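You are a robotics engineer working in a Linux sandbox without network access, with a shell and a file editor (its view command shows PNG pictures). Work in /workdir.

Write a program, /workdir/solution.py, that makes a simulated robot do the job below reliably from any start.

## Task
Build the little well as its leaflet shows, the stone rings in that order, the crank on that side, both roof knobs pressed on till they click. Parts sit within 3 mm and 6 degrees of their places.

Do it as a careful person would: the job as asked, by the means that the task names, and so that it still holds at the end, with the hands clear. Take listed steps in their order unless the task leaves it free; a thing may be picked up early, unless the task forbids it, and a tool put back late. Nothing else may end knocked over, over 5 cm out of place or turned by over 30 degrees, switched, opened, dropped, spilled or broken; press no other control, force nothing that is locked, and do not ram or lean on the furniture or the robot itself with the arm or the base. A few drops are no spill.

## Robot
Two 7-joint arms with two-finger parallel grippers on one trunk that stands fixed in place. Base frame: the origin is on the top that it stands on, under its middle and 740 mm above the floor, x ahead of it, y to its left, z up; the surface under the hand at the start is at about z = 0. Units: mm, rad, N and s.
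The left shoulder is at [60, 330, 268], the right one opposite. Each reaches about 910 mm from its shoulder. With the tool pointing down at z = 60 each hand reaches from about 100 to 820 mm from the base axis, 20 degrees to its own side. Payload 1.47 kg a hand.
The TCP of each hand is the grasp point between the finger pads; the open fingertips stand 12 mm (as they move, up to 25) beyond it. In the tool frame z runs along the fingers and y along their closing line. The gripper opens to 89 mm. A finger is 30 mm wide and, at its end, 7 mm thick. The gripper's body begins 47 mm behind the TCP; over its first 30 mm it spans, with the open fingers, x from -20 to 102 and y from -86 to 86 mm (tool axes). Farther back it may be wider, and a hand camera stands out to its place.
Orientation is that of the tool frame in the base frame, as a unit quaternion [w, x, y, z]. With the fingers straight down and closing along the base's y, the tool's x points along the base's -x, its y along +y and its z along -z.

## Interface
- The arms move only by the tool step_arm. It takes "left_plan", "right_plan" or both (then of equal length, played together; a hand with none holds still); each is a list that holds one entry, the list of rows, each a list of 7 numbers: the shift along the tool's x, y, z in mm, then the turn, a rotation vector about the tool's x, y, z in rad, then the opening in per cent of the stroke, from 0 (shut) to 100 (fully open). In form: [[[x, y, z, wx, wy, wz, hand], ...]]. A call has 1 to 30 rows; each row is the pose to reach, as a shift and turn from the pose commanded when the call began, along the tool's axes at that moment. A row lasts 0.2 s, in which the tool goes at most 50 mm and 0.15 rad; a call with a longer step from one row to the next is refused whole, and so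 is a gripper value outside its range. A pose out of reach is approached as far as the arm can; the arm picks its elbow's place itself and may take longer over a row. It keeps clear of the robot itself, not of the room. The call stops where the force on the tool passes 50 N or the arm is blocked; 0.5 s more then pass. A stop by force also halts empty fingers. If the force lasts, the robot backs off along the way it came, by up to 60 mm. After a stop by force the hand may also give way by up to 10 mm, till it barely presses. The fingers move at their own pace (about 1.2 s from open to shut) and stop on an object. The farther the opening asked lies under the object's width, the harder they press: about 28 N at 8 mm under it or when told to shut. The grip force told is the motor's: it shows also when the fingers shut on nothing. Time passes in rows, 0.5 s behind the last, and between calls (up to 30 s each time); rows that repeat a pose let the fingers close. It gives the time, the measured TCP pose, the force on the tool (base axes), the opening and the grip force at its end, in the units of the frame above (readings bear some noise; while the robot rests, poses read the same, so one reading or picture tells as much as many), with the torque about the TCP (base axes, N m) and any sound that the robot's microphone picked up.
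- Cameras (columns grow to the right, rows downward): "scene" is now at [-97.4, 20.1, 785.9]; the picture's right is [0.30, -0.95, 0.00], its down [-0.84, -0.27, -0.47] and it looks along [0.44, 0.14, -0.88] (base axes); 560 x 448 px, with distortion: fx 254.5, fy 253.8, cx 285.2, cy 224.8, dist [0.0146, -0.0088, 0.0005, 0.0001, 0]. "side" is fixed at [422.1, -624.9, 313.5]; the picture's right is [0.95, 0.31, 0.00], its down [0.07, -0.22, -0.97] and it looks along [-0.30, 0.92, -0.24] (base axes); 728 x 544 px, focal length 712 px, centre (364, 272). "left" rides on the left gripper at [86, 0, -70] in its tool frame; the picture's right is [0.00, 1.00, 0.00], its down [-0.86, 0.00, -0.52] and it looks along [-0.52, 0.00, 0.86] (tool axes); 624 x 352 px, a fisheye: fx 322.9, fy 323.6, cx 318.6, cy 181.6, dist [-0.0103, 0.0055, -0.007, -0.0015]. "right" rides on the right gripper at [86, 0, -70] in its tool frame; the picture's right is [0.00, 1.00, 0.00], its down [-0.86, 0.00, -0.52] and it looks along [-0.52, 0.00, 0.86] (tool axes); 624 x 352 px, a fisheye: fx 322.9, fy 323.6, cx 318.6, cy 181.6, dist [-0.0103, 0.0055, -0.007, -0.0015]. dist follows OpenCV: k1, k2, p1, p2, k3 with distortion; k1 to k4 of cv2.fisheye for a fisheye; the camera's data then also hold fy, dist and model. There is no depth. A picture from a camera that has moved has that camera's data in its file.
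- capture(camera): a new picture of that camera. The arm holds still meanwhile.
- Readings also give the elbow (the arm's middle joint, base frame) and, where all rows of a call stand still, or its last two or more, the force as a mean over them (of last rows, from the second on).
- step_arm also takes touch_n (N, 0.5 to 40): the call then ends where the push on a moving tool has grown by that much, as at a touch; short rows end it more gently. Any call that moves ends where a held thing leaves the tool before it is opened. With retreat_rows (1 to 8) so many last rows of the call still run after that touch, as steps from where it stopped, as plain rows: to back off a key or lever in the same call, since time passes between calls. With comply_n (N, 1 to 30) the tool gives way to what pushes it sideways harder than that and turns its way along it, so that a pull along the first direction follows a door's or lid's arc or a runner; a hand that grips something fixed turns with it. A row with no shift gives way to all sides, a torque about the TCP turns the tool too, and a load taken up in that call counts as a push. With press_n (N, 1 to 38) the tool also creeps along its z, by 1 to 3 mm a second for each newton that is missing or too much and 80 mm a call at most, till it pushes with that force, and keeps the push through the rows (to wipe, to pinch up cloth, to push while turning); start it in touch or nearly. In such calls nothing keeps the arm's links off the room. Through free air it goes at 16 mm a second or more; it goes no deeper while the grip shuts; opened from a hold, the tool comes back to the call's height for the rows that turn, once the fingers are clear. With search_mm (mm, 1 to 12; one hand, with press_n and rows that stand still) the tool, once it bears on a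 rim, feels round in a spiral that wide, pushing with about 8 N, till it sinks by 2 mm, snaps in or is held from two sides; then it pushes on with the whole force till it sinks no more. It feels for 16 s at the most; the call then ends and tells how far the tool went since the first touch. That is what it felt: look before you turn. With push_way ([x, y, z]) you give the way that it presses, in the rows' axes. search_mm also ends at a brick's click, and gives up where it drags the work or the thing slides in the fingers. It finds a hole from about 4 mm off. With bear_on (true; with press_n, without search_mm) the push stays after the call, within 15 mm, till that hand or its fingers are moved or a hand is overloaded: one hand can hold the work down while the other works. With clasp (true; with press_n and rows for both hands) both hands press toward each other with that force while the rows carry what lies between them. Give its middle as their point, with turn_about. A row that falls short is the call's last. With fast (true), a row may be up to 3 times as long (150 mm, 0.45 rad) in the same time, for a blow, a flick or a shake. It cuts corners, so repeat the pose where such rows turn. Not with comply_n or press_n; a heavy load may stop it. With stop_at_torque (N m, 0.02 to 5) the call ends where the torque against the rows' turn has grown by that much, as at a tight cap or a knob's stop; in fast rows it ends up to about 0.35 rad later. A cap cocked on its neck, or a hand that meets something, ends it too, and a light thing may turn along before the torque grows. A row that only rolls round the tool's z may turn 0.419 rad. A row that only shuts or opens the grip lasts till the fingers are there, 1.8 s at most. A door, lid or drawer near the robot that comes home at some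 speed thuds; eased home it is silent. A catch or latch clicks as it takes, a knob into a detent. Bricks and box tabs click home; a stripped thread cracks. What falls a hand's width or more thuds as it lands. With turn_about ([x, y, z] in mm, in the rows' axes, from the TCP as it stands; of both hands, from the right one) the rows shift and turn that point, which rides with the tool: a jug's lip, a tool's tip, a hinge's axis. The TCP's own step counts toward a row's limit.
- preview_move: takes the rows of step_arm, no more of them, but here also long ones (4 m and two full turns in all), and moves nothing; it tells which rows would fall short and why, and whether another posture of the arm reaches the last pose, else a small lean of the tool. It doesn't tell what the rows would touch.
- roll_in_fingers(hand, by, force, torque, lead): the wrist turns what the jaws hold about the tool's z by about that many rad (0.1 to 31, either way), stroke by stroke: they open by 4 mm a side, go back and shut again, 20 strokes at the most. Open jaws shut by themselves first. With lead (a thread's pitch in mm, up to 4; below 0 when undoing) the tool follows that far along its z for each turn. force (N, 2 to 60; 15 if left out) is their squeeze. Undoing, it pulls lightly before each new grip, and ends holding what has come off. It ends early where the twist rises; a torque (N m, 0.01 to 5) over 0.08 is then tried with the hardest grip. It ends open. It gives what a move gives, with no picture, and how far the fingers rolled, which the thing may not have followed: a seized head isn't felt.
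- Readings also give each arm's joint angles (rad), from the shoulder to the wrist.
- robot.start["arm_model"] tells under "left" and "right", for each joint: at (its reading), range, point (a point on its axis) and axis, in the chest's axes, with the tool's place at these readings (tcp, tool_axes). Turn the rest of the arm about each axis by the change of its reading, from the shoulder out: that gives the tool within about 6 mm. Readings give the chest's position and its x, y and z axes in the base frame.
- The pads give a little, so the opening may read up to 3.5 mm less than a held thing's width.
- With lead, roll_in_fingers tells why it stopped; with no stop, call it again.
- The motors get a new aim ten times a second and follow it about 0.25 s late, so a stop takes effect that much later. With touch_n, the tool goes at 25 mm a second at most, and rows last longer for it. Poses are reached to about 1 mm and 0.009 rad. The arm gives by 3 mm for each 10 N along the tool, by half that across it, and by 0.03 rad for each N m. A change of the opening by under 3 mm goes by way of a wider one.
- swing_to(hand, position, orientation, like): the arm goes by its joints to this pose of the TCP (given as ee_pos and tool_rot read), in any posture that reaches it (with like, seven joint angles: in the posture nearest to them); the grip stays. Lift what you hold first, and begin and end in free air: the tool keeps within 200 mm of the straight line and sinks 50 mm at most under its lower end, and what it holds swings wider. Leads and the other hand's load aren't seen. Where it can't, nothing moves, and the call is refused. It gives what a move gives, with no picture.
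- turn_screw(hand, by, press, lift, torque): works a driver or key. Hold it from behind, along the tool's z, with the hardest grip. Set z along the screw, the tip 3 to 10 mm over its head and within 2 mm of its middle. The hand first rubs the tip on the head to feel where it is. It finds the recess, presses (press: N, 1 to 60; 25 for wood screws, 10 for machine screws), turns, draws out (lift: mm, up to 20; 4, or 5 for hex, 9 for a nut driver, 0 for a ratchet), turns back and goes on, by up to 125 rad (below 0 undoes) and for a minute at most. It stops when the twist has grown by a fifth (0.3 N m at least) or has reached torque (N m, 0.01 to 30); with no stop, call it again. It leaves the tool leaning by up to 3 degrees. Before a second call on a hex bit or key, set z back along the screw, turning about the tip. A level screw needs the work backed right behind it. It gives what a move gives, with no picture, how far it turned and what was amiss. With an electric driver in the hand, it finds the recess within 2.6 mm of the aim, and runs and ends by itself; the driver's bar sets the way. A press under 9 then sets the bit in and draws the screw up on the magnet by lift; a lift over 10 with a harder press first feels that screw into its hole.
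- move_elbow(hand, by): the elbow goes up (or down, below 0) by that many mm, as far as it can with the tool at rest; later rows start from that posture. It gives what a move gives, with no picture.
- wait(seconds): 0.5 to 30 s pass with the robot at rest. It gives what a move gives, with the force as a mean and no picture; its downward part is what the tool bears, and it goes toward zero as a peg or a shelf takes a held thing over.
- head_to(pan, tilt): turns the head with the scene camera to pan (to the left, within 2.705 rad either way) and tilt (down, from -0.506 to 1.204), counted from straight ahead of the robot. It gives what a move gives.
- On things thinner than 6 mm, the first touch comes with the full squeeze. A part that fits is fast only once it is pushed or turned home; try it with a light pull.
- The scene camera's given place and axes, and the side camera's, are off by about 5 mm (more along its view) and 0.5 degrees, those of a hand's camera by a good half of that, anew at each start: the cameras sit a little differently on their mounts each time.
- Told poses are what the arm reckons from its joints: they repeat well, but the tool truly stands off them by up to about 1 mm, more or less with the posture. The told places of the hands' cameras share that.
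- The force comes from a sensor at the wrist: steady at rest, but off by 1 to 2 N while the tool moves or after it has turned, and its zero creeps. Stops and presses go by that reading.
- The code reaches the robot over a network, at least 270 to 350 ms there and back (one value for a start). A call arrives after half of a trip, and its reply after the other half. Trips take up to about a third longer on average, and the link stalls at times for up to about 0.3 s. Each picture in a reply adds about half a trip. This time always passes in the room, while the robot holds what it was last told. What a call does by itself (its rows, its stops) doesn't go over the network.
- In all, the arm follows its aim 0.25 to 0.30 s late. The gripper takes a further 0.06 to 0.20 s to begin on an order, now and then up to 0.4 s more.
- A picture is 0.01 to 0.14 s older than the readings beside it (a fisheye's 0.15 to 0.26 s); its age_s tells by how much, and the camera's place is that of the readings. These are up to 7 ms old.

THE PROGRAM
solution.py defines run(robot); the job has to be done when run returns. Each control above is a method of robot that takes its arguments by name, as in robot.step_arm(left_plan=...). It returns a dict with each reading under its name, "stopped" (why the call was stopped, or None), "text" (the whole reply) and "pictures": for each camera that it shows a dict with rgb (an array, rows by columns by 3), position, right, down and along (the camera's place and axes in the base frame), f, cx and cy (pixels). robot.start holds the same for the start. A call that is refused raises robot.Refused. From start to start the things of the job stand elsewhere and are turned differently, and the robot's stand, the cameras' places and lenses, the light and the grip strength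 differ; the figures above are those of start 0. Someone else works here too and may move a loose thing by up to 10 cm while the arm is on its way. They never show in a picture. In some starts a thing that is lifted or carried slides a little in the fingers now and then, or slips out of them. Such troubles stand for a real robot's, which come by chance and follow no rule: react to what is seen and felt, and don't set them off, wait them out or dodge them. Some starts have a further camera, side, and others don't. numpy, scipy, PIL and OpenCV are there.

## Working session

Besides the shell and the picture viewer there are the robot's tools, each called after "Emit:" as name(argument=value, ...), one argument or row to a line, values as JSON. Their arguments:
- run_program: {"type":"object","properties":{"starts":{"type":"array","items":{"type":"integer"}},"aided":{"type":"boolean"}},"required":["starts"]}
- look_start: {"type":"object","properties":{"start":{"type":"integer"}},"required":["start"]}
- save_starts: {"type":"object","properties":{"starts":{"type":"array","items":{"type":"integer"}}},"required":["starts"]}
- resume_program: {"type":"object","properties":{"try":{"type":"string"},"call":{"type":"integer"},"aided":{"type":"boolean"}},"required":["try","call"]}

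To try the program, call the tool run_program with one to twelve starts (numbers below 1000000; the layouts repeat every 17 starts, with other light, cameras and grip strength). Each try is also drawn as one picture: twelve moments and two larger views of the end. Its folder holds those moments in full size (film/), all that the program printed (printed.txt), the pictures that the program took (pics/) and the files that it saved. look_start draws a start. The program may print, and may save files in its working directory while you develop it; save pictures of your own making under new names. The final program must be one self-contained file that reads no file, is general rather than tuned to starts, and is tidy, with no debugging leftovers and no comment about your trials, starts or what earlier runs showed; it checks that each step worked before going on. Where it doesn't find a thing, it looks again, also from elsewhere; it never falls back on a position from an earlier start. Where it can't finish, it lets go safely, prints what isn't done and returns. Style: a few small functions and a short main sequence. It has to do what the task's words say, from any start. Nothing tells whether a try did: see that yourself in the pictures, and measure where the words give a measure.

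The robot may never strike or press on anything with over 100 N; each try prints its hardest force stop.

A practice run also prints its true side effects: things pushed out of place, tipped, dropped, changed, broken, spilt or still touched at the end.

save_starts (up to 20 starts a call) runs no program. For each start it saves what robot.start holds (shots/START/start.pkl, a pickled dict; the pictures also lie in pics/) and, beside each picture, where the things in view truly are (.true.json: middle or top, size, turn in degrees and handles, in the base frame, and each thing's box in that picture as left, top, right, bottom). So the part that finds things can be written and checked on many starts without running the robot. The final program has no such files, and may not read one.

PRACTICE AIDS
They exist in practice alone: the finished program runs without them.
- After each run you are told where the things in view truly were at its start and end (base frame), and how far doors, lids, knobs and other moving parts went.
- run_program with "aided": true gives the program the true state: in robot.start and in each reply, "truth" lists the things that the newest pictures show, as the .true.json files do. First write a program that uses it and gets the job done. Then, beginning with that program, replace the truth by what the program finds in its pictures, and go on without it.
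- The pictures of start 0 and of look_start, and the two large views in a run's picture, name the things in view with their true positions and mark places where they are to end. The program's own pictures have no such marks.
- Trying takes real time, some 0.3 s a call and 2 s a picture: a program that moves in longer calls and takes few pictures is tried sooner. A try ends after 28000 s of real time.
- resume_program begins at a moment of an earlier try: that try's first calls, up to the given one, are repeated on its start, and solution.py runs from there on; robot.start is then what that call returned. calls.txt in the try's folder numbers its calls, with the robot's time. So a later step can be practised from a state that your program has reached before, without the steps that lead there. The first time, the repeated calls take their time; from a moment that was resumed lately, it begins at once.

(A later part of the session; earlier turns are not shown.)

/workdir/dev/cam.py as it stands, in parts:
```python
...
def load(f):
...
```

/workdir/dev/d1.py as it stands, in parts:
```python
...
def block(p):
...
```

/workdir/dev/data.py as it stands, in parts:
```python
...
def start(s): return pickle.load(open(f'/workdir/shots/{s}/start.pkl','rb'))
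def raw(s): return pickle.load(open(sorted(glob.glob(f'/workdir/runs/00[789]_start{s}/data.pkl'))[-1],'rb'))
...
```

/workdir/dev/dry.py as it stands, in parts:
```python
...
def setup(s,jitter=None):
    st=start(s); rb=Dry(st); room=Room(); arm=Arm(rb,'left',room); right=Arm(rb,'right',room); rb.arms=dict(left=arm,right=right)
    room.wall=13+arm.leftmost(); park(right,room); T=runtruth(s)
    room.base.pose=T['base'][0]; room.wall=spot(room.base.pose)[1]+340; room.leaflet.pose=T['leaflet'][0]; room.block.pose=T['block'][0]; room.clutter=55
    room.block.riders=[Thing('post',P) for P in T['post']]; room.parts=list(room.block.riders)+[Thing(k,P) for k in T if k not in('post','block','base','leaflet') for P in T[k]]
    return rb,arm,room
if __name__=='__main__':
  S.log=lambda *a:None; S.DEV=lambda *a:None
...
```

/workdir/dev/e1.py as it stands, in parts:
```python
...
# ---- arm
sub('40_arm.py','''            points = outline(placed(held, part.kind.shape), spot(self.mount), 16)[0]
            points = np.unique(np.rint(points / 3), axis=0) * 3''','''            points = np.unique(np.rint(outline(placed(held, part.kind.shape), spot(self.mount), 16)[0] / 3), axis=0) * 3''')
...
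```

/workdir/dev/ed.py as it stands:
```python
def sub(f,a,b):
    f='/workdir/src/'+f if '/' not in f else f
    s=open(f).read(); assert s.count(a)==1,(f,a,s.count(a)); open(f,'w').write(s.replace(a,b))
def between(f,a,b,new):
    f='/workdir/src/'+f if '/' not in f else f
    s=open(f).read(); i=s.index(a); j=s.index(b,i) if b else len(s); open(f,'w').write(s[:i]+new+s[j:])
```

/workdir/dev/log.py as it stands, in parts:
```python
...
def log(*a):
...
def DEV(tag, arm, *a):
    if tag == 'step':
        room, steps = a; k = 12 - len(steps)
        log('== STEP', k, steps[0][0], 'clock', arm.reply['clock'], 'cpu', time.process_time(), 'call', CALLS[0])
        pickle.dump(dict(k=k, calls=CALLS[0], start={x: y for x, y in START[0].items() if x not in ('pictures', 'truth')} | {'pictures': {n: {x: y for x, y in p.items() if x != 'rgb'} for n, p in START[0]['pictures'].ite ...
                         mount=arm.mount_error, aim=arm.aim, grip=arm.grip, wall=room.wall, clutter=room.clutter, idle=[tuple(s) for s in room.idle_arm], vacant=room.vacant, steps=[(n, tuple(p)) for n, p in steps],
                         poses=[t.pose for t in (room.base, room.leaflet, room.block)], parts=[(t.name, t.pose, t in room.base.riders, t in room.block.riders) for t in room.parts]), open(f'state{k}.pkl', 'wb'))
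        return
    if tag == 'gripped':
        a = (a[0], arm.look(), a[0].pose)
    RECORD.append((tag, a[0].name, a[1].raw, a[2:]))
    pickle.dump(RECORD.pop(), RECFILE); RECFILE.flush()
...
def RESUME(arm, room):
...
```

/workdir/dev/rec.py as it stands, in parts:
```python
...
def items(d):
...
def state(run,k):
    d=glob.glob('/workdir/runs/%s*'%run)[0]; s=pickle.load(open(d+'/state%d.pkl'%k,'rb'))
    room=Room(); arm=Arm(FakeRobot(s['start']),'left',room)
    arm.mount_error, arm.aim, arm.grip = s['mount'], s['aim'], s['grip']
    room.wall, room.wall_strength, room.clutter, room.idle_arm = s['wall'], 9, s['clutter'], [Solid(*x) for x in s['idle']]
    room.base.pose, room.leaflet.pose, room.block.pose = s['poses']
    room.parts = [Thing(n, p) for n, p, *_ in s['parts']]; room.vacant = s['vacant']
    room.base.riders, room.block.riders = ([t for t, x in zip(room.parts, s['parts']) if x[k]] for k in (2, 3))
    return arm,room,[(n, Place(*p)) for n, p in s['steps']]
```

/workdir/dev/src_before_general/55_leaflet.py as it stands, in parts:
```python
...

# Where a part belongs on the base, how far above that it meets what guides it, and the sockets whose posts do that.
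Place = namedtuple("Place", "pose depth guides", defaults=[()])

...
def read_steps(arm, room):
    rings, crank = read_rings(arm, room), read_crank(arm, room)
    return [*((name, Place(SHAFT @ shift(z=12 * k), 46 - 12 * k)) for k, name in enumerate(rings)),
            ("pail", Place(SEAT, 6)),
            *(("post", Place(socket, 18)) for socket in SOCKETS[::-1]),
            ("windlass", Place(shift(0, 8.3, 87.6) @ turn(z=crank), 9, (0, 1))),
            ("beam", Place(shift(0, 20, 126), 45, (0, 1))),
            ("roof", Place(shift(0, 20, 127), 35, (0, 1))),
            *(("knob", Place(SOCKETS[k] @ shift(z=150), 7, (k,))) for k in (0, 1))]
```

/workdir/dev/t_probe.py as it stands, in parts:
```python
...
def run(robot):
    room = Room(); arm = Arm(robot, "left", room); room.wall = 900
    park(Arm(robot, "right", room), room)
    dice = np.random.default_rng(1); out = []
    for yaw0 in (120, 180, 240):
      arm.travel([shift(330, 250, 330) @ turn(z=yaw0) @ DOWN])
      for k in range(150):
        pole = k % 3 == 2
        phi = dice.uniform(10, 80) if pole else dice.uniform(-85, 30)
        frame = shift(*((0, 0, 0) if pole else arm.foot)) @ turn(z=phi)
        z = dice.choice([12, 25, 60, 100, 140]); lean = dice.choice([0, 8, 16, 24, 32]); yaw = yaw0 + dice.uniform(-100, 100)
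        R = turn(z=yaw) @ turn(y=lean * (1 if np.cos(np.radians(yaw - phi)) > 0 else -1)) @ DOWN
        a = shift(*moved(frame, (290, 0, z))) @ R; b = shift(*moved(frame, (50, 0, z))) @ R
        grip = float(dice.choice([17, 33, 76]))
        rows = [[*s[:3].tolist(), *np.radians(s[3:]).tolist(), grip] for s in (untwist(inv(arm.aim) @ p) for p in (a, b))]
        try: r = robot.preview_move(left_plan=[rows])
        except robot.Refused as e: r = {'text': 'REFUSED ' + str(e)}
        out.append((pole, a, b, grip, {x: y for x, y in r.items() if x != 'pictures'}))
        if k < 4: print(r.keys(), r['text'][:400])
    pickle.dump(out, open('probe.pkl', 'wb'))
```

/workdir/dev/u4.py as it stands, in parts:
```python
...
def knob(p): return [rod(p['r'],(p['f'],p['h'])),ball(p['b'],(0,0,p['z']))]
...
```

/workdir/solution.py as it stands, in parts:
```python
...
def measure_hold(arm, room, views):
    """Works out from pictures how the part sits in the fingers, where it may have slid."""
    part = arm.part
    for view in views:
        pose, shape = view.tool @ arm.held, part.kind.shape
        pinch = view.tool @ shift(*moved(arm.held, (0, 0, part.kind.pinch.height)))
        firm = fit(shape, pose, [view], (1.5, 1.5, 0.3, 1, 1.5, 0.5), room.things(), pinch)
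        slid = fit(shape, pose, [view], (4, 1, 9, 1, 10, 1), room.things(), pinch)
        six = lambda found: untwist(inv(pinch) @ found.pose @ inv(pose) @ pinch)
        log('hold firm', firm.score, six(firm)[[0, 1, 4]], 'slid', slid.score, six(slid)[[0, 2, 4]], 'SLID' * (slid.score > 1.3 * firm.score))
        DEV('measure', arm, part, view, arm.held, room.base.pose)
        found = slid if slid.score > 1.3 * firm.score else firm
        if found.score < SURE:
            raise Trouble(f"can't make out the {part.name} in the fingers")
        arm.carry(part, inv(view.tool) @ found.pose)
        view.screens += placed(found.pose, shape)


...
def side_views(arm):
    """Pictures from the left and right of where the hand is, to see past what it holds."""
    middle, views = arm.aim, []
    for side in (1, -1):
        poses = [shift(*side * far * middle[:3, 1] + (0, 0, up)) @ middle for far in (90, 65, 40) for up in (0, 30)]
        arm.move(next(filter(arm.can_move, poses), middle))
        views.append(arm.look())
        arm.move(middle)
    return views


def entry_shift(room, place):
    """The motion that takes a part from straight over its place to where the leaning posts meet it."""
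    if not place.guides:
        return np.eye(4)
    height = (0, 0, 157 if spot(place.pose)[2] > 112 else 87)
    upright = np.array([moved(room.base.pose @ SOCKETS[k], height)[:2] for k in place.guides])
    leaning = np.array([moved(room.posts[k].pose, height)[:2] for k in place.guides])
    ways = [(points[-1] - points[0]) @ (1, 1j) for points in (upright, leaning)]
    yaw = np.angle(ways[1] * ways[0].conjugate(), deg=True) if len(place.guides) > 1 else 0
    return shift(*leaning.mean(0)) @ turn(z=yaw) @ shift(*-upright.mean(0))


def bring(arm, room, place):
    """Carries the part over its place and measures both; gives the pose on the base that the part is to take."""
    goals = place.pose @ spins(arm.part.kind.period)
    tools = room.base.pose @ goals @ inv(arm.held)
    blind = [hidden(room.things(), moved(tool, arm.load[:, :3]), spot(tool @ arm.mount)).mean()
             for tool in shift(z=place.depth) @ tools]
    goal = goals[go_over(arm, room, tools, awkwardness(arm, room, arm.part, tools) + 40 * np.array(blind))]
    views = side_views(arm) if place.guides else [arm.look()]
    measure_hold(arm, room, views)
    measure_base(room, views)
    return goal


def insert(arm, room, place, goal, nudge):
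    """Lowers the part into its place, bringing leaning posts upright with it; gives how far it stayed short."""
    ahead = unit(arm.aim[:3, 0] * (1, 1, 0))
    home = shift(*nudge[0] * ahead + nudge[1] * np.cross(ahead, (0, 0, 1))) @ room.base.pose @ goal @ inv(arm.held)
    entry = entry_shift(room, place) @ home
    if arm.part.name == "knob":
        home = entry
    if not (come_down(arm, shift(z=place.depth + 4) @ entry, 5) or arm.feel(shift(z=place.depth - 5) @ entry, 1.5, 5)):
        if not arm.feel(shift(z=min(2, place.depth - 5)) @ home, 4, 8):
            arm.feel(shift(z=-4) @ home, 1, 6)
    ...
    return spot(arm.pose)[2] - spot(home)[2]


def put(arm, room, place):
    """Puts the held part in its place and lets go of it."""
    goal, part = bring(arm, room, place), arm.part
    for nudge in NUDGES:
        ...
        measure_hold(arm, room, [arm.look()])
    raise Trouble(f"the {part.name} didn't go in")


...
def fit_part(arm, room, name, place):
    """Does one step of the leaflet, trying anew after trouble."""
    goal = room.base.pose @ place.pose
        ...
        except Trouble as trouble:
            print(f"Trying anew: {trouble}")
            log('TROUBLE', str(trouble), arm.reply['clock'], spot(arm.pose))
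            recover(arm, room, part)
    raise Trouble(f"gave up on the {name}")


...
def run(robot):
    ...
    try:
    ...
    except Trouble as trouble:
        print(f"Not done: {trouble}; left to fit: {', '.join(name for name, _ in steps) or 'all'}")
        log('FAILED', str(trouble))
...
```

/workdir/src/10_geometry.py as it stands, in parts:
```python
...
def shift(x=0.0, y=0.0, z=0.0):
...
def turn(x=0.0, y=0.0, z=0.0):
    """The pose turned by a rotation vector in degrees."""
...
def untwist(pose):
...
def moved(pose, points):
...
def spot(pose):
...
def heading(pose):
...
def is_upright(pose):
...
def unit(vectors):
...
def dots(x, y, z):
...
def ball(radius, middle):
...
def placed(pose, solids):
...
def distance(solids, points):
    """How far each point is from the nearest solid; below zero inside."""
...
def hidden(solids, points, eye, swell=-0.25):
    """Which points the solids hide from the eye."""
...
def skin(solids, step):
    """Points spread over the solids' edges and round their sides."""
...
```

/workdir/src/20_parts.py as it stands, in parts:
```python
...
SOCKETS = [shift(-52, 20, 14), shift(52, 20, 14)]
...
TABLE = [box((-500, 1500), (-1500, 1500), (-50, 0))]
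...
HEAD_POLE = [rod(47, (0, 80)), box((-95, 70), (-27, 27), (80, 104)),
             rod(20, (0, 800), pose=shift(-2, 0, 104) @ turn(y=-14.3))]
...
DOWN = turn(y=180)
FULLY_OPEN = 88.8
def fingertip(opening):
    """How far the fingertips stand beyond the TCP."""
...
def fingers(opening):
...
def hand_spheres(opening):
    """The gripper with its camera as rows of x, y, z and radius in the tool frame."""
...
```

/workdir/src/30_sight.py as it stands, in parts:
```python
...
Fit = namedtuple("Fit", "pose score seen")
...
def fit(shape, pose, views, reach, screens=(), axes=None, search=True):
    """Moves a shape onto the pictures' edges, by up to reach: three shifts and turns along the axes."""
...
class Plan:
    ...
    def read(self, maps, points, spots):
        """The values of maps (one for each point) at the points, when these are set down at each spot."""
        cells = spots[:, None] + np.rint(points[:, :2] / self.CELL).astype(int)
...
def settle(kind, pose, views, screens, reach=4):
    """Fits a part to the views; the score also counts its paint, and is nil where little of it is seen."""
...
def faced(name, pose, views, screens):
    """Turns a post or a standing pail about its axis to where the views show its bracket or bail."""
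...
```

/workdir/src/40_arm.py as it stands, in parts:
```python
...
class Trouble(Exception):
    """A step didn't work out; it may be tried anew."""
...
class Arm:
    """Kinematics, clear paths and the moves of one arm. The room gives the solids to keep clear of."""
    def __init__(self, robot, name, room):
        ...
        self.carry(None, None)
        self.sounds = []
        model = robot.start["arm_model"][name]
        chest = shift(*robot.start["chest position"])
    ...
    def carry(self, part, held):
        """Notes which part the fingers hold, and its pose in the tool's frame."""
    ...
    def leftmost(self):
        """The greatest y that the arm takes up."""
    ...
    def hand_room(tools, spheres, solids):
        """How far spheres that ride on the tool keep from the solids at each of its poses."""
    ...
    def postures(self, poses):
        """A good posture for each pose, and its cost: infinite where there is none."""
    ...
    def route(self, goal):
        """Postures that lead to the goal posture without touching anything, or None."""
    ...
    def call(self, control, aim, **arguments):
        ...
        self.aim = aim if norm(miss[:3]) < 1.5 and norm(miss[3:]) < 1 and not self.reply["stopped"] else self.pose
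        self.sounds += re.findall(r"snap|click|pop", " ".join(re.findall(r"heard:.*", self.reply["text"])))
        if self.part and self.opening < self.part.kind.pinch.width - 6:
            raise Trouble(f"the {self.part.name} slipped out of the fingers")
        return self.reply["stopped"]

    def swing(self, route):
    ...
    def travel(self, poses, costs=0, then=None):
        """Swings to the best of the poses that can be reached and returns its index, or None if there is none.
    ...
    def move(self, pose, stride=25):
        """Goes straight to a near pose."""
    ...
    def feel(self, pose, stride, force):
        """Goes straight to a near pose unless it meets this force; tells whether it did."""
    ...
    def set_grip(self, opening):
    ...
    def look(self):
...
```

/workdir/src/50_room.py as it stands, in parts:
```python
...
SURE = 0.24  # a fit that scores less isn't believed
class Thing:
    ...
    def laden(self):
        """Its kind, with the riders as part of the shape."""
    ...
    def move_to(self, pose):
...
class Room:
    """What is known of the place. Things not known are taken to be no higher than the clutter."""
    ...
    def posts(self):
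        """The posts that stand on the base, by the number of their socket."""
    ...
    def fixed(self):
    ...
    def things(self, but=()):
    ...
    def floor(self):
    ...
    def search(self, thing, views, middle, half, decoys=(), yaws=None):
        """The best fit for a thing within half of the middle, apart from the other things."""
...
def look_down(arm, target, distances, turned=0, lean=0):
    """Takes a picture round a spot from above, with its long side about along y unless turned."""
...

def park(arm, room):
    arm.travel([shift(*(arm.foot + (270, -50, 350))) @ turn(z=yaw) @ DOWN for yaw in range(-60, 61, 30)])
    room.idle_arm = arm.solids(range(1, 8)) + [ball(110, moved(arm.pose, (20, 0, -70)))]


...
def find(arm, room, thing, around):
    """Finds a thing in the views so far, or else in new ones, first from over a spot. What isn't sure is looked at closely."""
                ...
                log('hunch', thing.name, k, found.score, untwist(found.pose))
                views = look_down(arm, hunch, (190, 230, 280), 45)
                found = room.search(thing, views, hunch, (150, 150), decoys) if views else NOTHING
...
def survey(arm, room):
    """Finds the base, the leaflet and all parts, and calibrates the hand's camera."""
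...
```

```bash
cd /workdir && cat > src/60_pick.py <<'EOF'
# ---------------------------------------------------------------- ways to hold a part

SLANTS = (0, 8, -8, 16, -16, 24, -24, 32, -32, 42, -42, 52, -52)
LYING_SLANTS = (58, 50, 42, 34, 24, 0)
GAPS = (7, 5, 3.5, 2.5)  # between each open finger and the part
DETOUR = 35  # what it costs to set a part down on the way


def grasp(width, depth, slant):
    """The tool's pose round the origin, slanted about its closing line, with its lowest corner at this depth."""
    aside = 11 * np.tanh(slant / 22)
    over = (depth - (15 - abs(aside)) * np.sin(np.radians(abs(slant)))) / np.cos(np.radians(slant))
    return turn(y=slant) @ DOWN @ shift(aside, 0, over - fingertip(width))


def spins(period):
    return np.array([turn(z=yaw) for yaw in range(0, 360, period or 15)])


def holds_of(kind):
    """The tool's poses in a part's frame, by point, yaw, half turn and slant; their costs; and which do for building."""
    width, points, depth, yaws = kind.pinch
    grasps = [grasp(width, depth, slant) for slant in SLANTS]
    if kind.lying is not None:
        grasps += [turn(y=90 * side) @ grasp(width, width / 2 - 1.5, -side * slant) for side in (1, -1) for slant in LYING_SLANTS]
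    holds = np.array([[[shift(*point) @ turn(z=yaw + half) @ grasps for half in (0, 180)] for yaw in yaws] for point in points])
    lean = np.degrees(np.arccos(np.clip(-holds[..., 2, 2], -1, 1)))
    rank = np.arange(len(points)).reshape(-1, 1, 1, 1)
    askew = abs(np.sin(np.radians(2 * np.reshape(yaws, (-1, 1, 1))))) * bool(kind.period)
    tips = (holds @ [[-15, 15], [0, 0], [fingertip(width)] * 2, [1, 1]])[..., 2, :]
    free = Arm.hand_room(holds.reshape(-1, 4, 4), hand_spheres(width + 2), kind.shape).reshape(lean.shape) > 0
    return holds, np.where(free, lean / 2 + 3 * rank + 5 * askew, np.inf), (rank == 0) & (lean < 35) & (tips.min(-1) > 0.5)


def clearance(kind, tools, solids, gap=GAPS[-1]):
    """How far the hand keeps from the solids when it comes down to these poses, open by the gap, and shuts."""
    rooms = [Arm.hand_room(shift(z=rise) @ tools, hand_spheres(kind.pinch.width + 2 * gap), solids) for rise in (0, 15, 35, 60, 90, 120)]
    return np.min([*rooms, Arm.hand_room(tools, hand_spheres(kind.pinch.width), solids)], 0)


def tightness(kind, tools, solids):
    clear = clearance(kind, tools, solids)
    return np.where(clear > 1, 200 / np.maximum(clear, 1) ** 2, np.inf)


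def opening_at(room, part, tool):
    """The opening that leaves the most play, to the part as well as to what stands round it."""
    gap = max(GAPS, key=lambda gap: min(gap, clearance(part.kind, tool[None], room.things([part]), gap)[0]))
    return part.kind.pinch.width + 2 * gap


def awkwardness(arm, room, part, tools, costs=0, but=()):
    """Adds the cost of having the hand round the part at these poses: infinite if it can't get there untouched."""
    hand, solids = hand_spheres(part.kind.pinch.width), room.things([part, *but]) + room.fixed() + arm.column
    terms = (lambda some: np.where((some[:, 2, 2] < -0.4) & (arm.hand_room(some, hand, TABLE) > 0.8), 0, np.inf),
             lambda some: tightness(part.kind, some, solids),
             lambda some: 8 * (arm.hand_room(some, hand[hand[:, 3] > 10], room.floor()) < 0),
             lambda some: arm.postures(some)[1] / 4,
             lambda some: arm.postures(shift(z=70) @ some)[1] / 4)
    costs = costs + np.zeros(tools.shape[:-2])
    for term in terms:
        left = np.isfinite(costs)
        costs[left] += term(tools[left]) if left.any() else 0
    return costs


def hold_options(arm, room, part, place, but=()):
    """The ways to hold the part, what each costs, and with which it goes straight to its place, if it has one."""
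    holds, costs, builds = holds_of(part.kind)
    take = awkwardness(arm, room, part, part.pose @ holds, costs, but)
    give = np.full(take.shape, np.inf)
    if place:
        give = awkwardness(arm, room, part, room.base.pose @ place.pose @ holds, np.where(builds, costs, np.inf), but)
        give = give.min({0: (1, 2), 180: 2, 360: ()}[part.kind.period], keepdims=True) + np.zeros(take.shape)
        give -= np.nan_to_num(give.min(), posinf=0)
    left = np.isfinite(take)
    return holds[left], (take + np.minimum(give, DETOUR + 15))[left], (give < DETOUR + 15)[left]


def choose(arm, room, name, place):
    """The part to pick up next: the handiest one of this name, or a loose one that is in its way."""
    offers, detour = [], max(DETOUR - 10 * len(room.shunned), 10)
    for part in (part for part in room.loose if part.name == name):
        others = [other for other in room.loose if other is not part]
        holds, costs, _ = hold_options(arm, room, part, place, others)
        if len(holds):
            tight = np.array([tightness(part.kind, part.pose @ holds, other.solids) for other in others] + [0 * costs])
            costs += np.minimum(tight, detour).sum(0) + shunning(room, part.pose @ holds)
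            worst = tight[:, costs.argmin()]
            offers.append((costs.min(), others[worst.argmax()] if worst.max() > detour else part))
            log('offer', name, costs.min(), offers[-1][1].name, worst.max())
    if not offers:
        raise Trouble(f"can't get at the {name}")
    return min(offers, key=lambda offer: offer[0])[1]


def shunning(room, tools):
    """The cost of being like poses in which there was trouble."""
    return sum(20 * (norm((tools - pose)[:, :2, 3], axis=1) < 80) * np.exp(-2 * ((tools - pose)[:, :3, :3] ** 2).sum((1, 2)))
               for pose in room.shunned)


# ---------------------------------------------------------------- picking up

def raised(arm, room, tools):
    """The poses lifted until the hand and its load are well over the things."""
    rises, solids = np.arange(168, -1, -6), room.things() + room.floor()
    clear = np.cumprod([arm.hand_room(shift(z=rise) @ tools, arm.hand, solids) > 12 for rise in rises], 0)
    return np.array([shift(z=rises[max(count - 1, 0)]) @ tool for count, tool in zip(clear.sum(0), tools)])


def lift(arm, room):
    high = raised(arm, room, arm.aim[None])[0]
    if not np.allclose(high, arm.aim):
        arm.move(high, 15)


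def go_over(arm, room, tools, costs):
    """Goes over the best of the poses from which the tool can come straight down; gives its index."""
    order = np.argsort(costs)[:np.isfinite(costs).sum()]
    for some in (order[k:k + 12] for k in range(0, min(len(order), 60), 12)):
        best = arm.travel(raised(arm, room, tools[some]), costs[some], tools[some])
        if best is not None:
            return some[best]
    raise Trouble("found no clear way")


def come_down(arm, tool, force):
    """Goes over the pose and then down to it; tells whether a touch stopped it."""
    arm.move(shift(z=max(spot(arm.aim)[2] - spot(tool)[2], 0)) @ tool)
    return arm.feel(tool, 5, force)


def look_again(arm, room, part):
    """Finds the part anew under the hand, for it may have been moved."""
    thing = room.block if part in room.block.riders else part
    view, before, screens = arm.look(), thing.pose, room.things([thing, *thing.riders])
    found = settle(thing.laden, before, [view], screens)
    other = room.search(thing, [view], spot(before), (170, 170))
    log('look', part.name, found.score, untwist(inv(before) @ found.pose)[[0, 1, 5]], 'other', other.score, untwist(other.pose) if other.score else None)
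    DEV('hover', arm, part, view, before, found.pose)
    if found.score > max(SURE, other.score / 1.1):
        room.views.append(view)
    else:
        found, room.views = other, [view]
    if found.score > SURE:
        thing.move_to(found.pose)
        part.pose = faced(part.name, part.pose, room.views[-3:], room.things([part]))
    else:
        thing.haunts = thing.haunts or [before]
        find(arm, room, thing, spot(before))


def shut_on(arm, room, part, hold):
    """Takes a last look at the part between the fingers, centres them on it and shuts them."""
    view, screens = arm.look(), room.things([part])
    found = fit(part.kind.shape, part.pose, [view], (2, 2, 0, 0, 0, 2), screens, shift(*spot(arm.aim)))
    log('between', found.score, found.seen, untwist(inv(part.pose) @ found.pose)[[0, 1, 5]], 'hold', untwist(inv(DOWN) @ arm.aim)[3:])
    DEV('between', arm, part, view, part.pose)
    if found.score < SURE:
        raise Trouble(f"the {part.name} isn't between the fingers")
    off = spot(found.pose @ hold) - spot(part.pose @ hold)
    if norm(off) > 1:
        arm.move(shift(*off) @ arm.aim)
    spin = inv(found.pose) @ faced(part.name, found.pose, [*room.views[-3:], view], screens)
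    arm.set_grip(0)
    log('shut', arm.opening, 'spin', heading(spin))
    room.views = []
    if abs(arm.opening - part.kind.pinch.width + 1) > 4:
        raise Trouble(f"missed the {part.name}")
    return inv(hold) @ spin


def pick(arm, room, part, place):
    """Picks the part up, unless it has been moved; tells whether it is then held ready for its place."""
    holds, costs, ready = hold_options(arm, room, part, place)
    arm.grip = max(arm.grip, part.kind.pinch.width + 2 * GAPS[0])
    best = go_over(arm, room, part.pose @ holds, costs + shunning(room, part.pose @ holds))
    hold, planned = holds[best], part.pose @ holds[best]
    log('hold', part.name, 'cost', costs[best], 'ready', ready[best], 'lean', np.degrees(np.arccos(-hold[2, 2])), spot(hold))
    arm.set_grip(opening_at(room, part, planned))
    look_again(arm, room, part)
    part.pose = min(part.pose @ spins(part.kind.period), key=lambda pose: norm(untwist(inv(planned) @ pose @ hold)[3:]))
    off = untwist(inv(planned) @ part.pose @ hold)
    if norm(off[:3]) > 8 or norm(off[3:]) > 12 or norm(spot(arm.aim)[:2] - spot(planned)[:2]) > 3:
        return False
    if come_down(arm, part.pose @ hold, 5):
        raise Trouble(f"touched something on the way to the {part.name}")
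    held = shut_on(arm, room, part, hold)
    if part in room.block.riders:
        room.block.riders.remove(part)
    part.haunts = [part.pose] + ([room.base.pose @ place.pose] if place else [])
    DEV('gripped', arm, part)
    arm.carry(part, held)
    lift(arm, room)
    DEV('lifted', arm, part)
    return ready[best]
EOF
cat > src/70_put.py <<'EOF'
# ---------------------------------------------------------------- putting in place

# Tries at an opening, in steps along the camera's way of looking, which is measured worst, and across it.
NUDGES = 0.9 * np.array([(0, 0), (0, 0), (1, 0), (-1, 0), (0, 1), (0, -1), (2, 0), (-2, 0), (1, 1), (-1, -1), (1, -1), (-1, 1)])


def measure_hold(arm, room, view):
    """Works out from a picture how the part sits in the fingers, where it may have slid; tells whether it could."""
    part = arm.part
    pose, shape = view.tool @ arm.held, part.kind.shape
    pinch = view.tool @ shift(*min(moved(arm.held, part.kind.pinch.points), key=lambda point: norm(point - (0, 0, 20))))
    firm = fit(shape, pose, [view], (1.5, 1.5, 0.3, 1, 1.5, 0.5), room.things(), pinch)
    slid = fit(shape, pose, [view], (4, 1, 9, 1, 10, 1), room.things(), pinch)
    six = lambda found: untwist(inv(pinch) @ found.pose @ inv(pose) @ pinch)
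    log('hold firm', firm.score, six(firm)[[0, 1, 4]], 'slid', slid.score, six(slid)[[0, 2, 4]], 'SLID' * (slid.score > 1.3 * firm.score))
    DEV('measure', arm, part, view, arm.held, room.base.pose)
    found = slid if slid.score > 1.3 * firm.score else firm
    if found.score > SURE:
        arm.carry(part, inv(view.tool) @ found.pose)
    view.screens += placed(view.tool @ arm.held, shape)
    return found.score > SURE


def measure_base(room, views):
    """Sets the base's pose right, as this posture of the arm sees it."""
    base = room.base
    found = fit(base.kind.shape, base.pose, views, (3, 3, 0.5, 0, 0, 1), room.things([base]))
    log('base', found.score, found.seen, untwist(inv(base.pose) @ found.pose)[[0, 1, 2, 5]])
    if found.score > 0.35:
        base.move_to(found.pose)


def measure_posts(room, views):
    """Works out how the posts lean; under the roof they stand where its holes are."""
    roof = next((part for part in room.base.riders if part.name == "roof"), None)
    if roof:
        found = fit(roof.kind.shape, roof.pose, views, (3, 3, 0.5, 0, 1, 1.5), room.things([roof]))
        log('  roof', found.score, found.seen, untwist(inv(room.base.pose) @ found.pose))
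        roof.pose = found.pose if found.score > 0.35 else roof.pose
    for k, post in room.posts.items():
        if roof:
            upright = room.base.pose @ SOCKETS[k]
            off = min(moved(roof.pose, [(-52, 0, 37), (52, 0, 37)]) - moved(upright, (0, 0, 150)), key=norm)
            post.pose = shift(*off[:2]) @ upright
            continue
        found = fit(post.kind.shape, post.pose, views, (0.5, 0.5, 0, 3, 3, 1), room.things([post]), post.pose @ shift(z=9))
        log('  post', found.score, found.seen, moved(inv(room.base.pose) @ found.pose, (0, 0, 157))[:2])
        post.pose = found.pose if found.score > 0.35 and found.seen > 0.07 else post.pose


def side_views(arm):
    """Pictures from the left and right of where the hand is, to see past what it holds."""
    middle, views = arm.aim, []
    for side in (1, -1):
        poses = [shift(*side * far * middle[:3, 1] + (0, 0, up)) @ middle for far in (90, 65, 40) for up in (0, 30)]
        arm.move(next(filter(arm.can_move, poses), middle))
        views.append(arm.look())
        arm.move(middle)
    return views


def entry_shift(room, place):
    """The motion that takes a part from straight over its place to where the leaning posts meet it."""
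    if not place.guides:
        return np.eye(4)
    height = (0, 0, 157 if spot(place.pose)[2] > 112 else 87)
    upright = np.array([moved(room.base.pose @ SOCKETS[k], height)[:2] for k in place.guides])
    leaning = np.array([moved(room.posts[k].pose, height)[:2] for k in place.guides])
    ways = [(points[-1] - points[0]) @ (1, 1j) for points in (upright, leaning)]
    yaw = np.angle(ways[1] * ways[0].conjugate(), deg=True) if len(place.guides) > 1 else 0
    return shift(*leaning.mean(0)) @ turn(z=yaw) @ shift(*-upright.mean(0))


def bring(arm, room, place):
    """Carries the part over its place and measures both; gives the pose on the base that the part is to take."""
    goals = place.pose @ spins(arm.part.kind.period)
    tools = room.base.pose @ goals @ inv(arm.held)
    blind = [hidden(room.things(), moved(tool, arm.load[:, :3]), spot(tool @ arm.mount)).mean()
             for tool in shift(z=place.depth) @ tools]
    costs = awkwardness(arm, room, arm.part, tools, 40 * np.array(blind) + shunning(room, tools))
    goal = goals[go_over(arm, room, tools, costs)]
    DEV('brought', arm, arm.part)
    views = side_views(arm) if place.guides else [arm.look()]
    if not any([measure_hold(arm, room, view) for view in views]):
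        raise Trouble(f"can't make out the {arm.part.name} in the fingers")
    measure_base(room, views)
    if place.guides:
        measure_posts(room, views)
    return goal


def insert(arm, room, place, goal, nudge):
    """Lowers the part into its place, bringing leaning posts upright with it; gives how far it stayed short."""
    ahead = unit(arm.aim[:3, 0] * (1, 1, 0))
    home = shift(*nudge[0] * ahead + nudge[1] * np.cross(ahead, (0, 0, 1))) @ room.base.pose @ goal @ inv(arm.held)
    entry = entry_shift(room, place) @ home
    if arm.part.name == "knob":
        home = entry
    if not (come_down(arm, shift(z=place.depth + 4) @ entry, 5) or arm.feel(shift(z=place.depth - 5) @ entry, 1.5, 5)):
        if not arm.feel(shift(z=min(2, place.depth - 5)) @ home, 4, 8):
            arm.feel(shift(z=-4) @ home, 1, 6)
    log('insert', nudge, 'short', spot(arm.pose)[2] - spot(home)[2], 'of', place.depth, 'foot', (spot(arm.pose @ arm.held) - spot(home @ arm.held))[:2])
    return spot(arm.pose)[2] - spot(home)[2]


def release(arm, room, pose):
    part = arm.part
    arm.carry(None, None)
    part.pose = pose
    arm.set_grip(opening_at(room, part, arm.aim))
    lift(arm, room)


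def put(arm, room, place):
    """Puts the held part in its place and lets go of it."""
    goal, part, arm.sounds = bring(arm, room, place), arm.part, []
    for nudge in NUDGES:
        short = insert(arm, room, place, goal, nudge)
        if -3.5 < short < min(4, place.depth / 3):
            return release(arm, room, room.base.pose @ goal)
        DEV('down', arm, part, arm.look(), arm.held, room.base.pose)
        if 0.7 < short - place.depth < 8:
            # It met the rim early, so it is farther along the camera's line of sight than it seemed.
            sight = spot(arm.held) - spot(arm.mount)
            arm.carry(part, shift(*sight * (place.depth - short) / (arm.aim[2, :3] @ sight)) @ arm.held)
        arm.move(shift(z=max(place.depth - short, 0) + 14) @ arm.aim, 8)
        measure_hold(arm, room, arm.look())
    raise Trouble(f"the {part.name} didn't go in")


def check(arm, room, part, place):
    """Looks from both sides whether the part sits where it belongs."""
    views, kind = side_views(arm), part.kind
    measure_base(room, views)
    measure_posts(room, views)
    goal = min(room.base.pose @ place.pose @ spins(kind.period), key=lambda goal: norm(goal - part.pose))
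    middle, screens = shift(z=kind.probes[:, 2].mean()), room.things([part])
    found = fit(kind.shape, goal, views, (5, 5, 5, 4, 4, 4 * bool(kind.period)), screens, goal @ middle)
    part.pose = faced(part.name, found.pose, views, screens)
    off = untwist(inv(goal @ middle) @ part.pose @ middle)
    log('check', found.score, found.seen, off)
    for view in views: DEV('check', arm, part, view, goal)
    if found.score < SURE or norm(off[:2]) > place.slack or abs(off[2]) > 3 or norm(off[3:5]) > 6 or abs(off[5]) > 5.5:
        raise Trouble(f"the {part.name} doesn't sit right")
    part.pose = part.pose if part.name == "post" else goal


def press_home(arm, room, knob):
    """Presses on a knob with shut fingers, unless it was heard to click on."""
    if arm.sounds[-1:] != ["snap"]:
        arm.set_grip(0)
        tools = shift(*spot(knob.pose) + (0, 0, 18 + fingertip(0))) @ spins(30) @ DOWN
        tool = tools[go_over(arm, room, tools, np.zeros(len(tools)))]
        come_down(arm, shift(z=5) @ tool, 5)
        arm.feel(shift(z=-8) @ tool, 1, 15)
        lift(arm, room)
    if arm.sounds[-1:] != ["snap"]:
        raise Trouble("the knob didn't click")


# ---------------------------------------------------------------- setting down on the way

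def free_spots(arm, room, radius):
    """The roomiest spots on the table round the base for a thing of this radius, each with its cost."""
    spots = dots(*2 * [np.arange(-240, 241, 20)], [0])
    spots = spots[norm(spots, axis=1) < 260] + spot(room.base.pose) * (1, 1, 0)
    keep_off = ((room.things(), 0), (room.base.solids, 40), (room.fixed(), 50), (arm.column + HEAD_POLE, 80))
    space = np.min([distance(solids, spots + (0, 0, 5)) - more for solids, more in keep_off], 0) - radius
    chosen = []
    for k in np.argsort(-space)[:(space > 10).sum()]:
        if spots[k, 0] > arm.foot[0] and all(norm(spots[k] - other) > 70 for other, _ in chosen):
            chosen.append((spots[k], 300 / space[k]))
    return chosen[:6]


def rests(kind, held):
    """Poses over the origin in which a held part can be let go, and their costs: on its foot, tilted but squat, or lying."""
    line, points = unit(held[1, :3] * (1, 1, 0)), skin(kind.shape, 4)
    tilts = {0: 0} if kind.lying is None else {0: 0, 90: 60, -90: 60}
    if kind.lying is not None and points[:, 2].max() < 40:
        tilts.update({14: 4, -14: 4, 22: 8, -22: 8, 28: 14, -28: 14})
    poses = {tilt: turn(*line * tilt) @ shift(z=-kind.probes[:, 2].mean()) for tilt in tilts}
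    return [(shift(z=-moved(pose, points)[:, 2].min()) @ pose, tilts[tilt]) for tilt, pose in poses.items()]


def set_down(arm, room):
    """Sets the held part down on a free spot, so that it can be picked up in a better way."""
    part, kind = arm.part, arm.part.kind
    measure_hold(arm, room, arm.look())
    offers = [(shift(*at) @ spin @ rest, cost + more) for rest, more in rests(kind, arm.held)
              for at, cost in free_spots(arm, room, norm(moved(rest, skin(kind.shape, 10))[:, :2], axis=1).max())
              for spin in spins(30)]
    if not offers:
        raise Trouble(f"found no free spot for the {part.name}")
    poses, costs = (np.array(column) for column in zip(*offers))
    costs = awkwardness(arm, room, part, poses @ inv(arm.held), costs)
    lying = np.flatnonzero((poses[:, 2, 2] < 0.5) & np.isfinite(costs))
    if len(lying):
        slanted = grasp(kind.pinch.width, kind.pinch.width / 2 - 1.5, LYING_SLANTS[0])
        tools = [shift(*moved(pose, kind.pinch.points[0])) @ turn(z=heading(pose @ turn(y=-90))) @ slanted for pose in poses[lying]]
        costs[lying] += np.minimum(awkwardness(arm, room, part, np.array(tools)), 100)
    pose = poses[go_over(arm, room, poses @ inv(arm.held), costs)]
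    log('set down', part.name, spot(pose), 'tilt', np.degrees(np.arccos(pose[2, 2].clip(-1, 1))), costs.min())
    if not come_down(arm, shift(z=4) @ pose @ inv(arm.held), 4):
        arm.feel(shift(z=-10) @ arm.aim, 1, 3)
    if is_upright(pose):
        pose = shift(*spot(pose)[:2]) @ turn(z=heading(pose))
    part.haunts = [pose]
    release(arm, room, pose)
EOF
cat > src/80_job.py <<'EOF'
# ---------------------------------------------------------------- the job

def regroup(arm, room):
    """Gets the hand empty and up, and finds any part that has left the fingers."""
    if not arm.part and arm.grip == 0:
        arm.set_grip(min(arm.opening + 8, FULLY_OPEN))
    lift(arm, room)
    if arm.part:
        set_down(arm, room)
    for part in room.parts:
        if part.pose is None:
            find(arm, room, part, spot(arm.pose))


def fit_part(arm, room, name, place):
    """Does one step of the leaflet, trying anew after trouble."""
    room.shunned = []
    for _ in range(20):
        try:
            regroup(arm, room)
            part = choose(arm, room, name, place)
            if pick(arm, room, part, place if part.name == name else None):
                put(arm, room, place)
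                check(arm, room, part, place)
                if name == "knob":
                    press_home(arm, room, part)
                return room.base.riders.append(part)
        except Trouble as trouble:
            print(f"Trying anew: {trouble}")
            log('TROUBLE', str(trouble), arm.reply['clock'], spot(arm.pose))
            room.shunned.append(arm.pose)
            if len(room.shunned) == 8:
                break
    raise Trouble(f"gave up on the {name}")


def withdraw(arm, room):
    """Sets down what the hand still holds and takes the arm out of the way."""
    try:
        lift(arm, room)
        if arm.part:
            set_down(arm, room)
        park(arm, room)
    except Trouble as trouble:
        print(f"Couldn't withdraw: {trouble}")


def run(robot):
    room = Room()
    arm = Arm(robot, "left", room)
    steps = RESUME(arm, room)
    try:
        if not steps:
            room.wall = 13 + arm.leftmost()
            room.idle_arm = park(Arm(robot, "right", room), room)
            survey(arm, room)
            steps = read_steps(arm, room)
            log('wall', room.wall, 'base', untwist(room.base.pose), len(room.views))
        while steps:
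            DEV('step', arm, room, steps)
            fit_part(arm, room, *steps[0])
            steps.pop(0)
    except Trouble as trouble:
        print(f"Not done: {trouble}; left to fit: {', '.join(name for name, _ in steps) or 'all'}")
        log('FAILED', str(trouble))
    withdraw(arm, room)
    log('END', arm.reply['clock'], time.process_time())
EOF
cd dev && python3 - <<'EOF'
from ed import *
sub('55_leaflet.py','''# Where a part belongs on the base, how far above that it meets what guides it, and the sockets whose posts do that.
Place = namedtuple("Place", "pose depth guides", defaults=[()])''','''# Where a part belongs on the base, how far above that it meets what guides it, the sockets whose posts do that,
# and how far aside it may seem to sit: until the roof is on, the posts may lean with it.
Place = namedtuple("Place", "pose depth guides slack", defaults=[(), 3])''')
sub('55_leaflet.py','turn(z=crank), 9, (0, 1))','turn(z=crank), 9, (0, 1), 7)')
sub('55_leaflet.py','45, (0, 1))','45, (0, 1), 7)')
sub('55_leaflet.py','7, (k,)))','7, (k,), 3.5))')
sub('50_room.py','''def park(arm, room):
    arm.travel([shift(*(arm.foot + (270, -50, 350))) @ turn(z=yaw) @ DOWN for yaw in range(-60, 61, 30)])
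    room.idle_arm = arm.solids(range(1, 8)) + [ball(110, moved(arm.pose, (20, 0, -70)))]
''','''def park(arm):
    """Takes an arm high over the table; gives the solids that it then takes up."""
    arm.travel([shift(*(arm.foot + (270, -50, 350))) @ turn(z=yaw) @ DOWN for yaw in range(-60, 61, 30)])
    return arm.solids(range(1, 8)) + [ball(110, moved(arm.pose, (20, 0, -70)))]
''')
sub('80_job.py','park(arm, room)','park(arm)')
sub('80_job.py','park(Arm(robot, "right", room), room)','park(Arm(robot, "right", room))')
sub('40_arm.py','''        if self.part and self.opening < self.part.kind.pinch.width - 6:
            raise Trouble(f"the {self.part.name} slipped out of the fingers")''','''        if self.part and self.opening < self.part.kind.pinch.width - 6:
            name = self.part.name
            self.carry(None, None)
            raise Trouble(f"the {name} slipped out of the fingers")''')
EOF
```

```text
(no output)
```

```bash
cd /workdir/dev && python3 - <<'EOF'
from ed import *
sub('60_pick.py','np.where(builds, costs, np.inf), but)','np.where(builds, 0, np.inf), but)')
sub('60_pick.py','''    return holds, np.where(free, lean / 2 + 3 * rank + 5 * askew, np.inf), (rank == 0) & (lean < 35) & (tips.min(-1) > 0.5)''',
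'''    builds = free & (rank == 0) & (lean < 35) & (tips.min(-1) > 0.5)
    return holds, np.where(free, lean / 2 + 3 * rank + 5 * askew, np.inf), builds''')
sub('60_pick.py','''    if found.score > SURE:
        thing.move_to(found.pose)
        part.pose = faced(part.name, part.pose, room.views[-3:], room.things([part]))
    else:
        thing.haunts = thing.haunts or [before]
        find(arm, room, thing, spot(before))
''','''    if found.score < SURE:
        room.shunned.append(arm.pose)
        thing.haunts = thing.haunts or [before]
        return find(arm, room, thing, spot(before))
    thing.move_to(found.pose)
    part.pose = faced(part.name, part.pose, room.views[-3:], room.things([part]))
    if thing is not part and settle(part.kind, part.pose, [view], room.things([part])).score < SURE / 2:
        thing.riders.remove(part)
        look_again(arm, room, part)
''')
sub('80_job.py','len(room.shunned) == 8','len(room.shunned) >= 8')
sub('40_arm.py','''        self.sounds = []
''','''        self.clicked = False
''')
sub('40_arm.py','''        self.sounds += re.findall(r"snap|click|pop", " ".join(re.findall(r"heard:.*", self.reply["text"])))
''','''        for sound in re.findall(r"snap|click|pop", " ".join(re.findall(r"heard:.*", self.reply["text"]))):
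            self.clicked = sound != "pop"
''')
sub('70_put.py','goal, part, arm.sounds = bring(arm, room, place), arm.part, []','goal, part, arm.clicked = bring(arm, room, place), arm.part, False')
sub('70_put.py','''    if arm.sounds[-1:] != ["snap"]:
        arm.set_grip(0)''','''    if not arm.clicked:
        arm.set_grip(0)''')
sub('70_put.py','''    if arm.sounds[-1:] != ["snap"]:
        raise''','''    if not arm.clicked:
        raise''')
sub('50_room.py','''                views = look_down(arm, hunch, (190, 230, 280), 45)''','''                room.ghosts += placed(found.pose, thing.laden.shape)
                views = look_down(arm, hunch, (190, 230, 280), 45)''')
L='/workdir/dev/log.py'
sub(L,'vacant=room.vacant, ','')
sub(L,"; room.vacant = s['vacant']","")
sub(L,'''    if tag == 'gripped':''','''    if tag in ('lifted', 'brought'):
        if (NOW[0], tag) in DROPS and arm.part and arm.part.name == NOW[1]: _drop(arm, tag)
        return
    if tag == 'gripped':''')
sub(L,'''        log('== STEP', k''','''        NOW[:] = k, steps[0][0]
        log('== STEP', k''')
open(L,'a').write('''NOW, DROPS = [None, None], []
def _drop(arm, tag):
    DROPS.remove((NOW[0], tag)); log('INDUCED DROP', arm.part.name, tag, spot(arm.pose))
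    part, held = arm.part, arm.held
    arm.carry(None, None); arm.set_grip(part.kind.pinch.width + 5); arm.carry(part, held); arm.set_grip(0)
_swing = Arm.swing
def _swing_drop(self, route):
    if (NOW[0], 'mid') in DROPS and self.part and self.part.name == NOW[1]:
        _swing(self, [self.joints + (route[0] - self.joints) * (0.5 if len(route) == 1 else 1)])
        try: _drop(self, 'mid')
        except Trouble as e:
            _swing(self, route); raise
    _swing(self, route)
Arm.swing = _swing_drop
_find = find
def find(arm, room, thing, around):
    _find(arm, room, thing, around)
    if thing.haunts:
        for t in (room.views[-1].raw[1].get('truth') or []):
            if t['name'].split()[-1] == thing.name.split()[-1]: log('    truth', t['name'], np.array(t['centre']), t['yaw'], t['tilt'])
''')
open('/workdir/dev/drops.py','w').write('''_run = run
def run(robot):
    dice = np.random.default_rng(int(robot.start['pictures']['scene']['rgb'].sum()))
    weights = np.array([1, 0.5, 0.5, 1, 3, 2, 2, 2, 2, 2, 2, 2])
    for k in dice.choice(12, 3, replace=False, p=weights / weights.sum()):
        DROPS.append((int(k), str(dice.choice(['lifted', 'lifted', 'mid', 'mid', 'brought']))))
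    log('DROPS', sorted(DROPS))
    _run(robot)
''')
sub('/workdir/dev/rec.py',"; room.vacant = s['vacant']","")
D='/workdir/dev/dry.py'
sub(D,"park(right,room);","room.idle_arm=park(right);")
between(D,"if __name__=='__main__':",None,'''def patch(rb=None,verbose=False):
  S.log=(lambda *a:print('     ',*[('%.2f'%x if isinstance(x,float) else x) for x in a]) if a[0] in ('offer','hold','set down') else None) if verbose else (lambda *a:print('[set down',a[1],a[2][:2].round(),'tilt %.0f]'%a[4],end=' ') if a[0]=='set down' else print('[%s lean %.0f c %.0f]'%(a[1],a[7],a[3]),end=' ') if a[0]=='hold' else None); S.DEV=lambda *a:None
  class NoView: screens=[]
  def again(arm,room,part): arm.robot.width=part.kind.pinch.width
  Arm.look=lambda s:NoView(); S.look_again=again; S.measure_hold=lambda *a:True; S.measure_base=lambda *a:None; S.measure_posts=lambda *a:None; S.faced=lambda n,p,*a:p
  S.fit=lambda shape,pose,*a,**k:Fit(pose,1.0,1.0); S.read_rings=lambda *a:['grey ring','cream ring','grey ring','red ring']; S.read_crank=lambda *a:0
  def insert(arm,room,place,goal,nudge):
    home=room.base.pose@goal@inv(arm.held); come_down(arm,home,5); arm.clicked=True; return 0
  S.insert=insert
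def build(rb,arm,room):
    for name,place in read_steps(arm,room):
        rb.minself=1e3; n=len(rb.trace); t1=time.process_time(); print('  ',name,end=' ')
        try: fit_part(arm,room,name,place)
        except Trouble as e: print('FAILED',e); break
        print('swings',len(rb.trace)-n,'room %.0f'%rb.minself,'cpu %.1f'%(time.process_time()-t1),flush=True)
    withdraw(arm,room)
if __name__=='__main__':
  patch()
  for s in map(int,sys.argv[1:]):
    rb,arm,room=setup(s); print('== layout',s); build(rb,arm,room)
''')
EOF
cd /workdir && ./build.sh dev/log.py && cd dev && export OMP_NUM_THREADS=1 OPENBLAS_NUM_THREADS=1 && (time python3 dry.py 0 12) 2>&1 | tail -50
```

```text
== layout 0
   grey ring [grey ring lean 0 c 4] swings 2 room 32 cpu 5.0
   cream ring [cream ring lean 32 c 64] swings 4 room 23 cpu 3.9
   grey ring [grey ring lean 24 c 45] swings 3 room 31 cpu 3.7
   red ring [red ring lean 0 c 3] swings 2 room 30 cpu 4.6
   pail [pail lean 16 c 13] swings 4 room 24 cpu 2.2
   post [post lean 32 c 23] swings 4 room 28 cpu 23.4
   post [post lean 24 c 17] swings 4 room 33 cpu 2.4
   windlass [windlass lean 0 c 2] swings 4 room 28 cpu 1.8
   beam [beam lean 0 c 4] swings 4 room 32 cpu 2.0
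   roof [roof lean 8 c 8] swings 4 room 33 cpu 1.9
   knob [knob lean 8 c 6] swings 4 room 58 cpu 6.6
   knob [knob lean 8 c 8] swings 4 room 45 cpu 4.6
== layout 12
   grey ring [grey ring lean 0 c 3] swings 2 room 29 cpu 5.5
   cream ring [cream ring lean 0 c 2] swings 3 room 29 cpu 5.1
   grey ring [post lean 16 c 60] [set down post [266. -20.] tilt 0] [grey ring lean 32 c 69] swings 6 room 17 cpu 6.6
   red ring [red ring lean 0 c 2] swings 4 room 64 cpu 4.6
   pail [pail lean 8 c 11] swings 2 room 43 cpu 1.9
   post [post lean 16 c 12] swings 4 room 39 cpu 21.3
   post [post lean 0 c 2] swings 4 room 28 cpu 2.6
   windlass [windlass lean 0 c 2] swings 4 room 22 cpu 1.7
   beam [beam lean 0 c 2] swings 4 room 27 cpu 2.1
   roof [roof lean 0 c 4] swings 4 room 28 cpu 1.9
   knob [knob lean 8 c 6] swings 4 room 55 cpu 7.4
   knob [knob lean 8 c 6] swings 4 room 51 cpu 5.6

real	2m8.870s
user	2m8.145s
sys	0m0.696s
```

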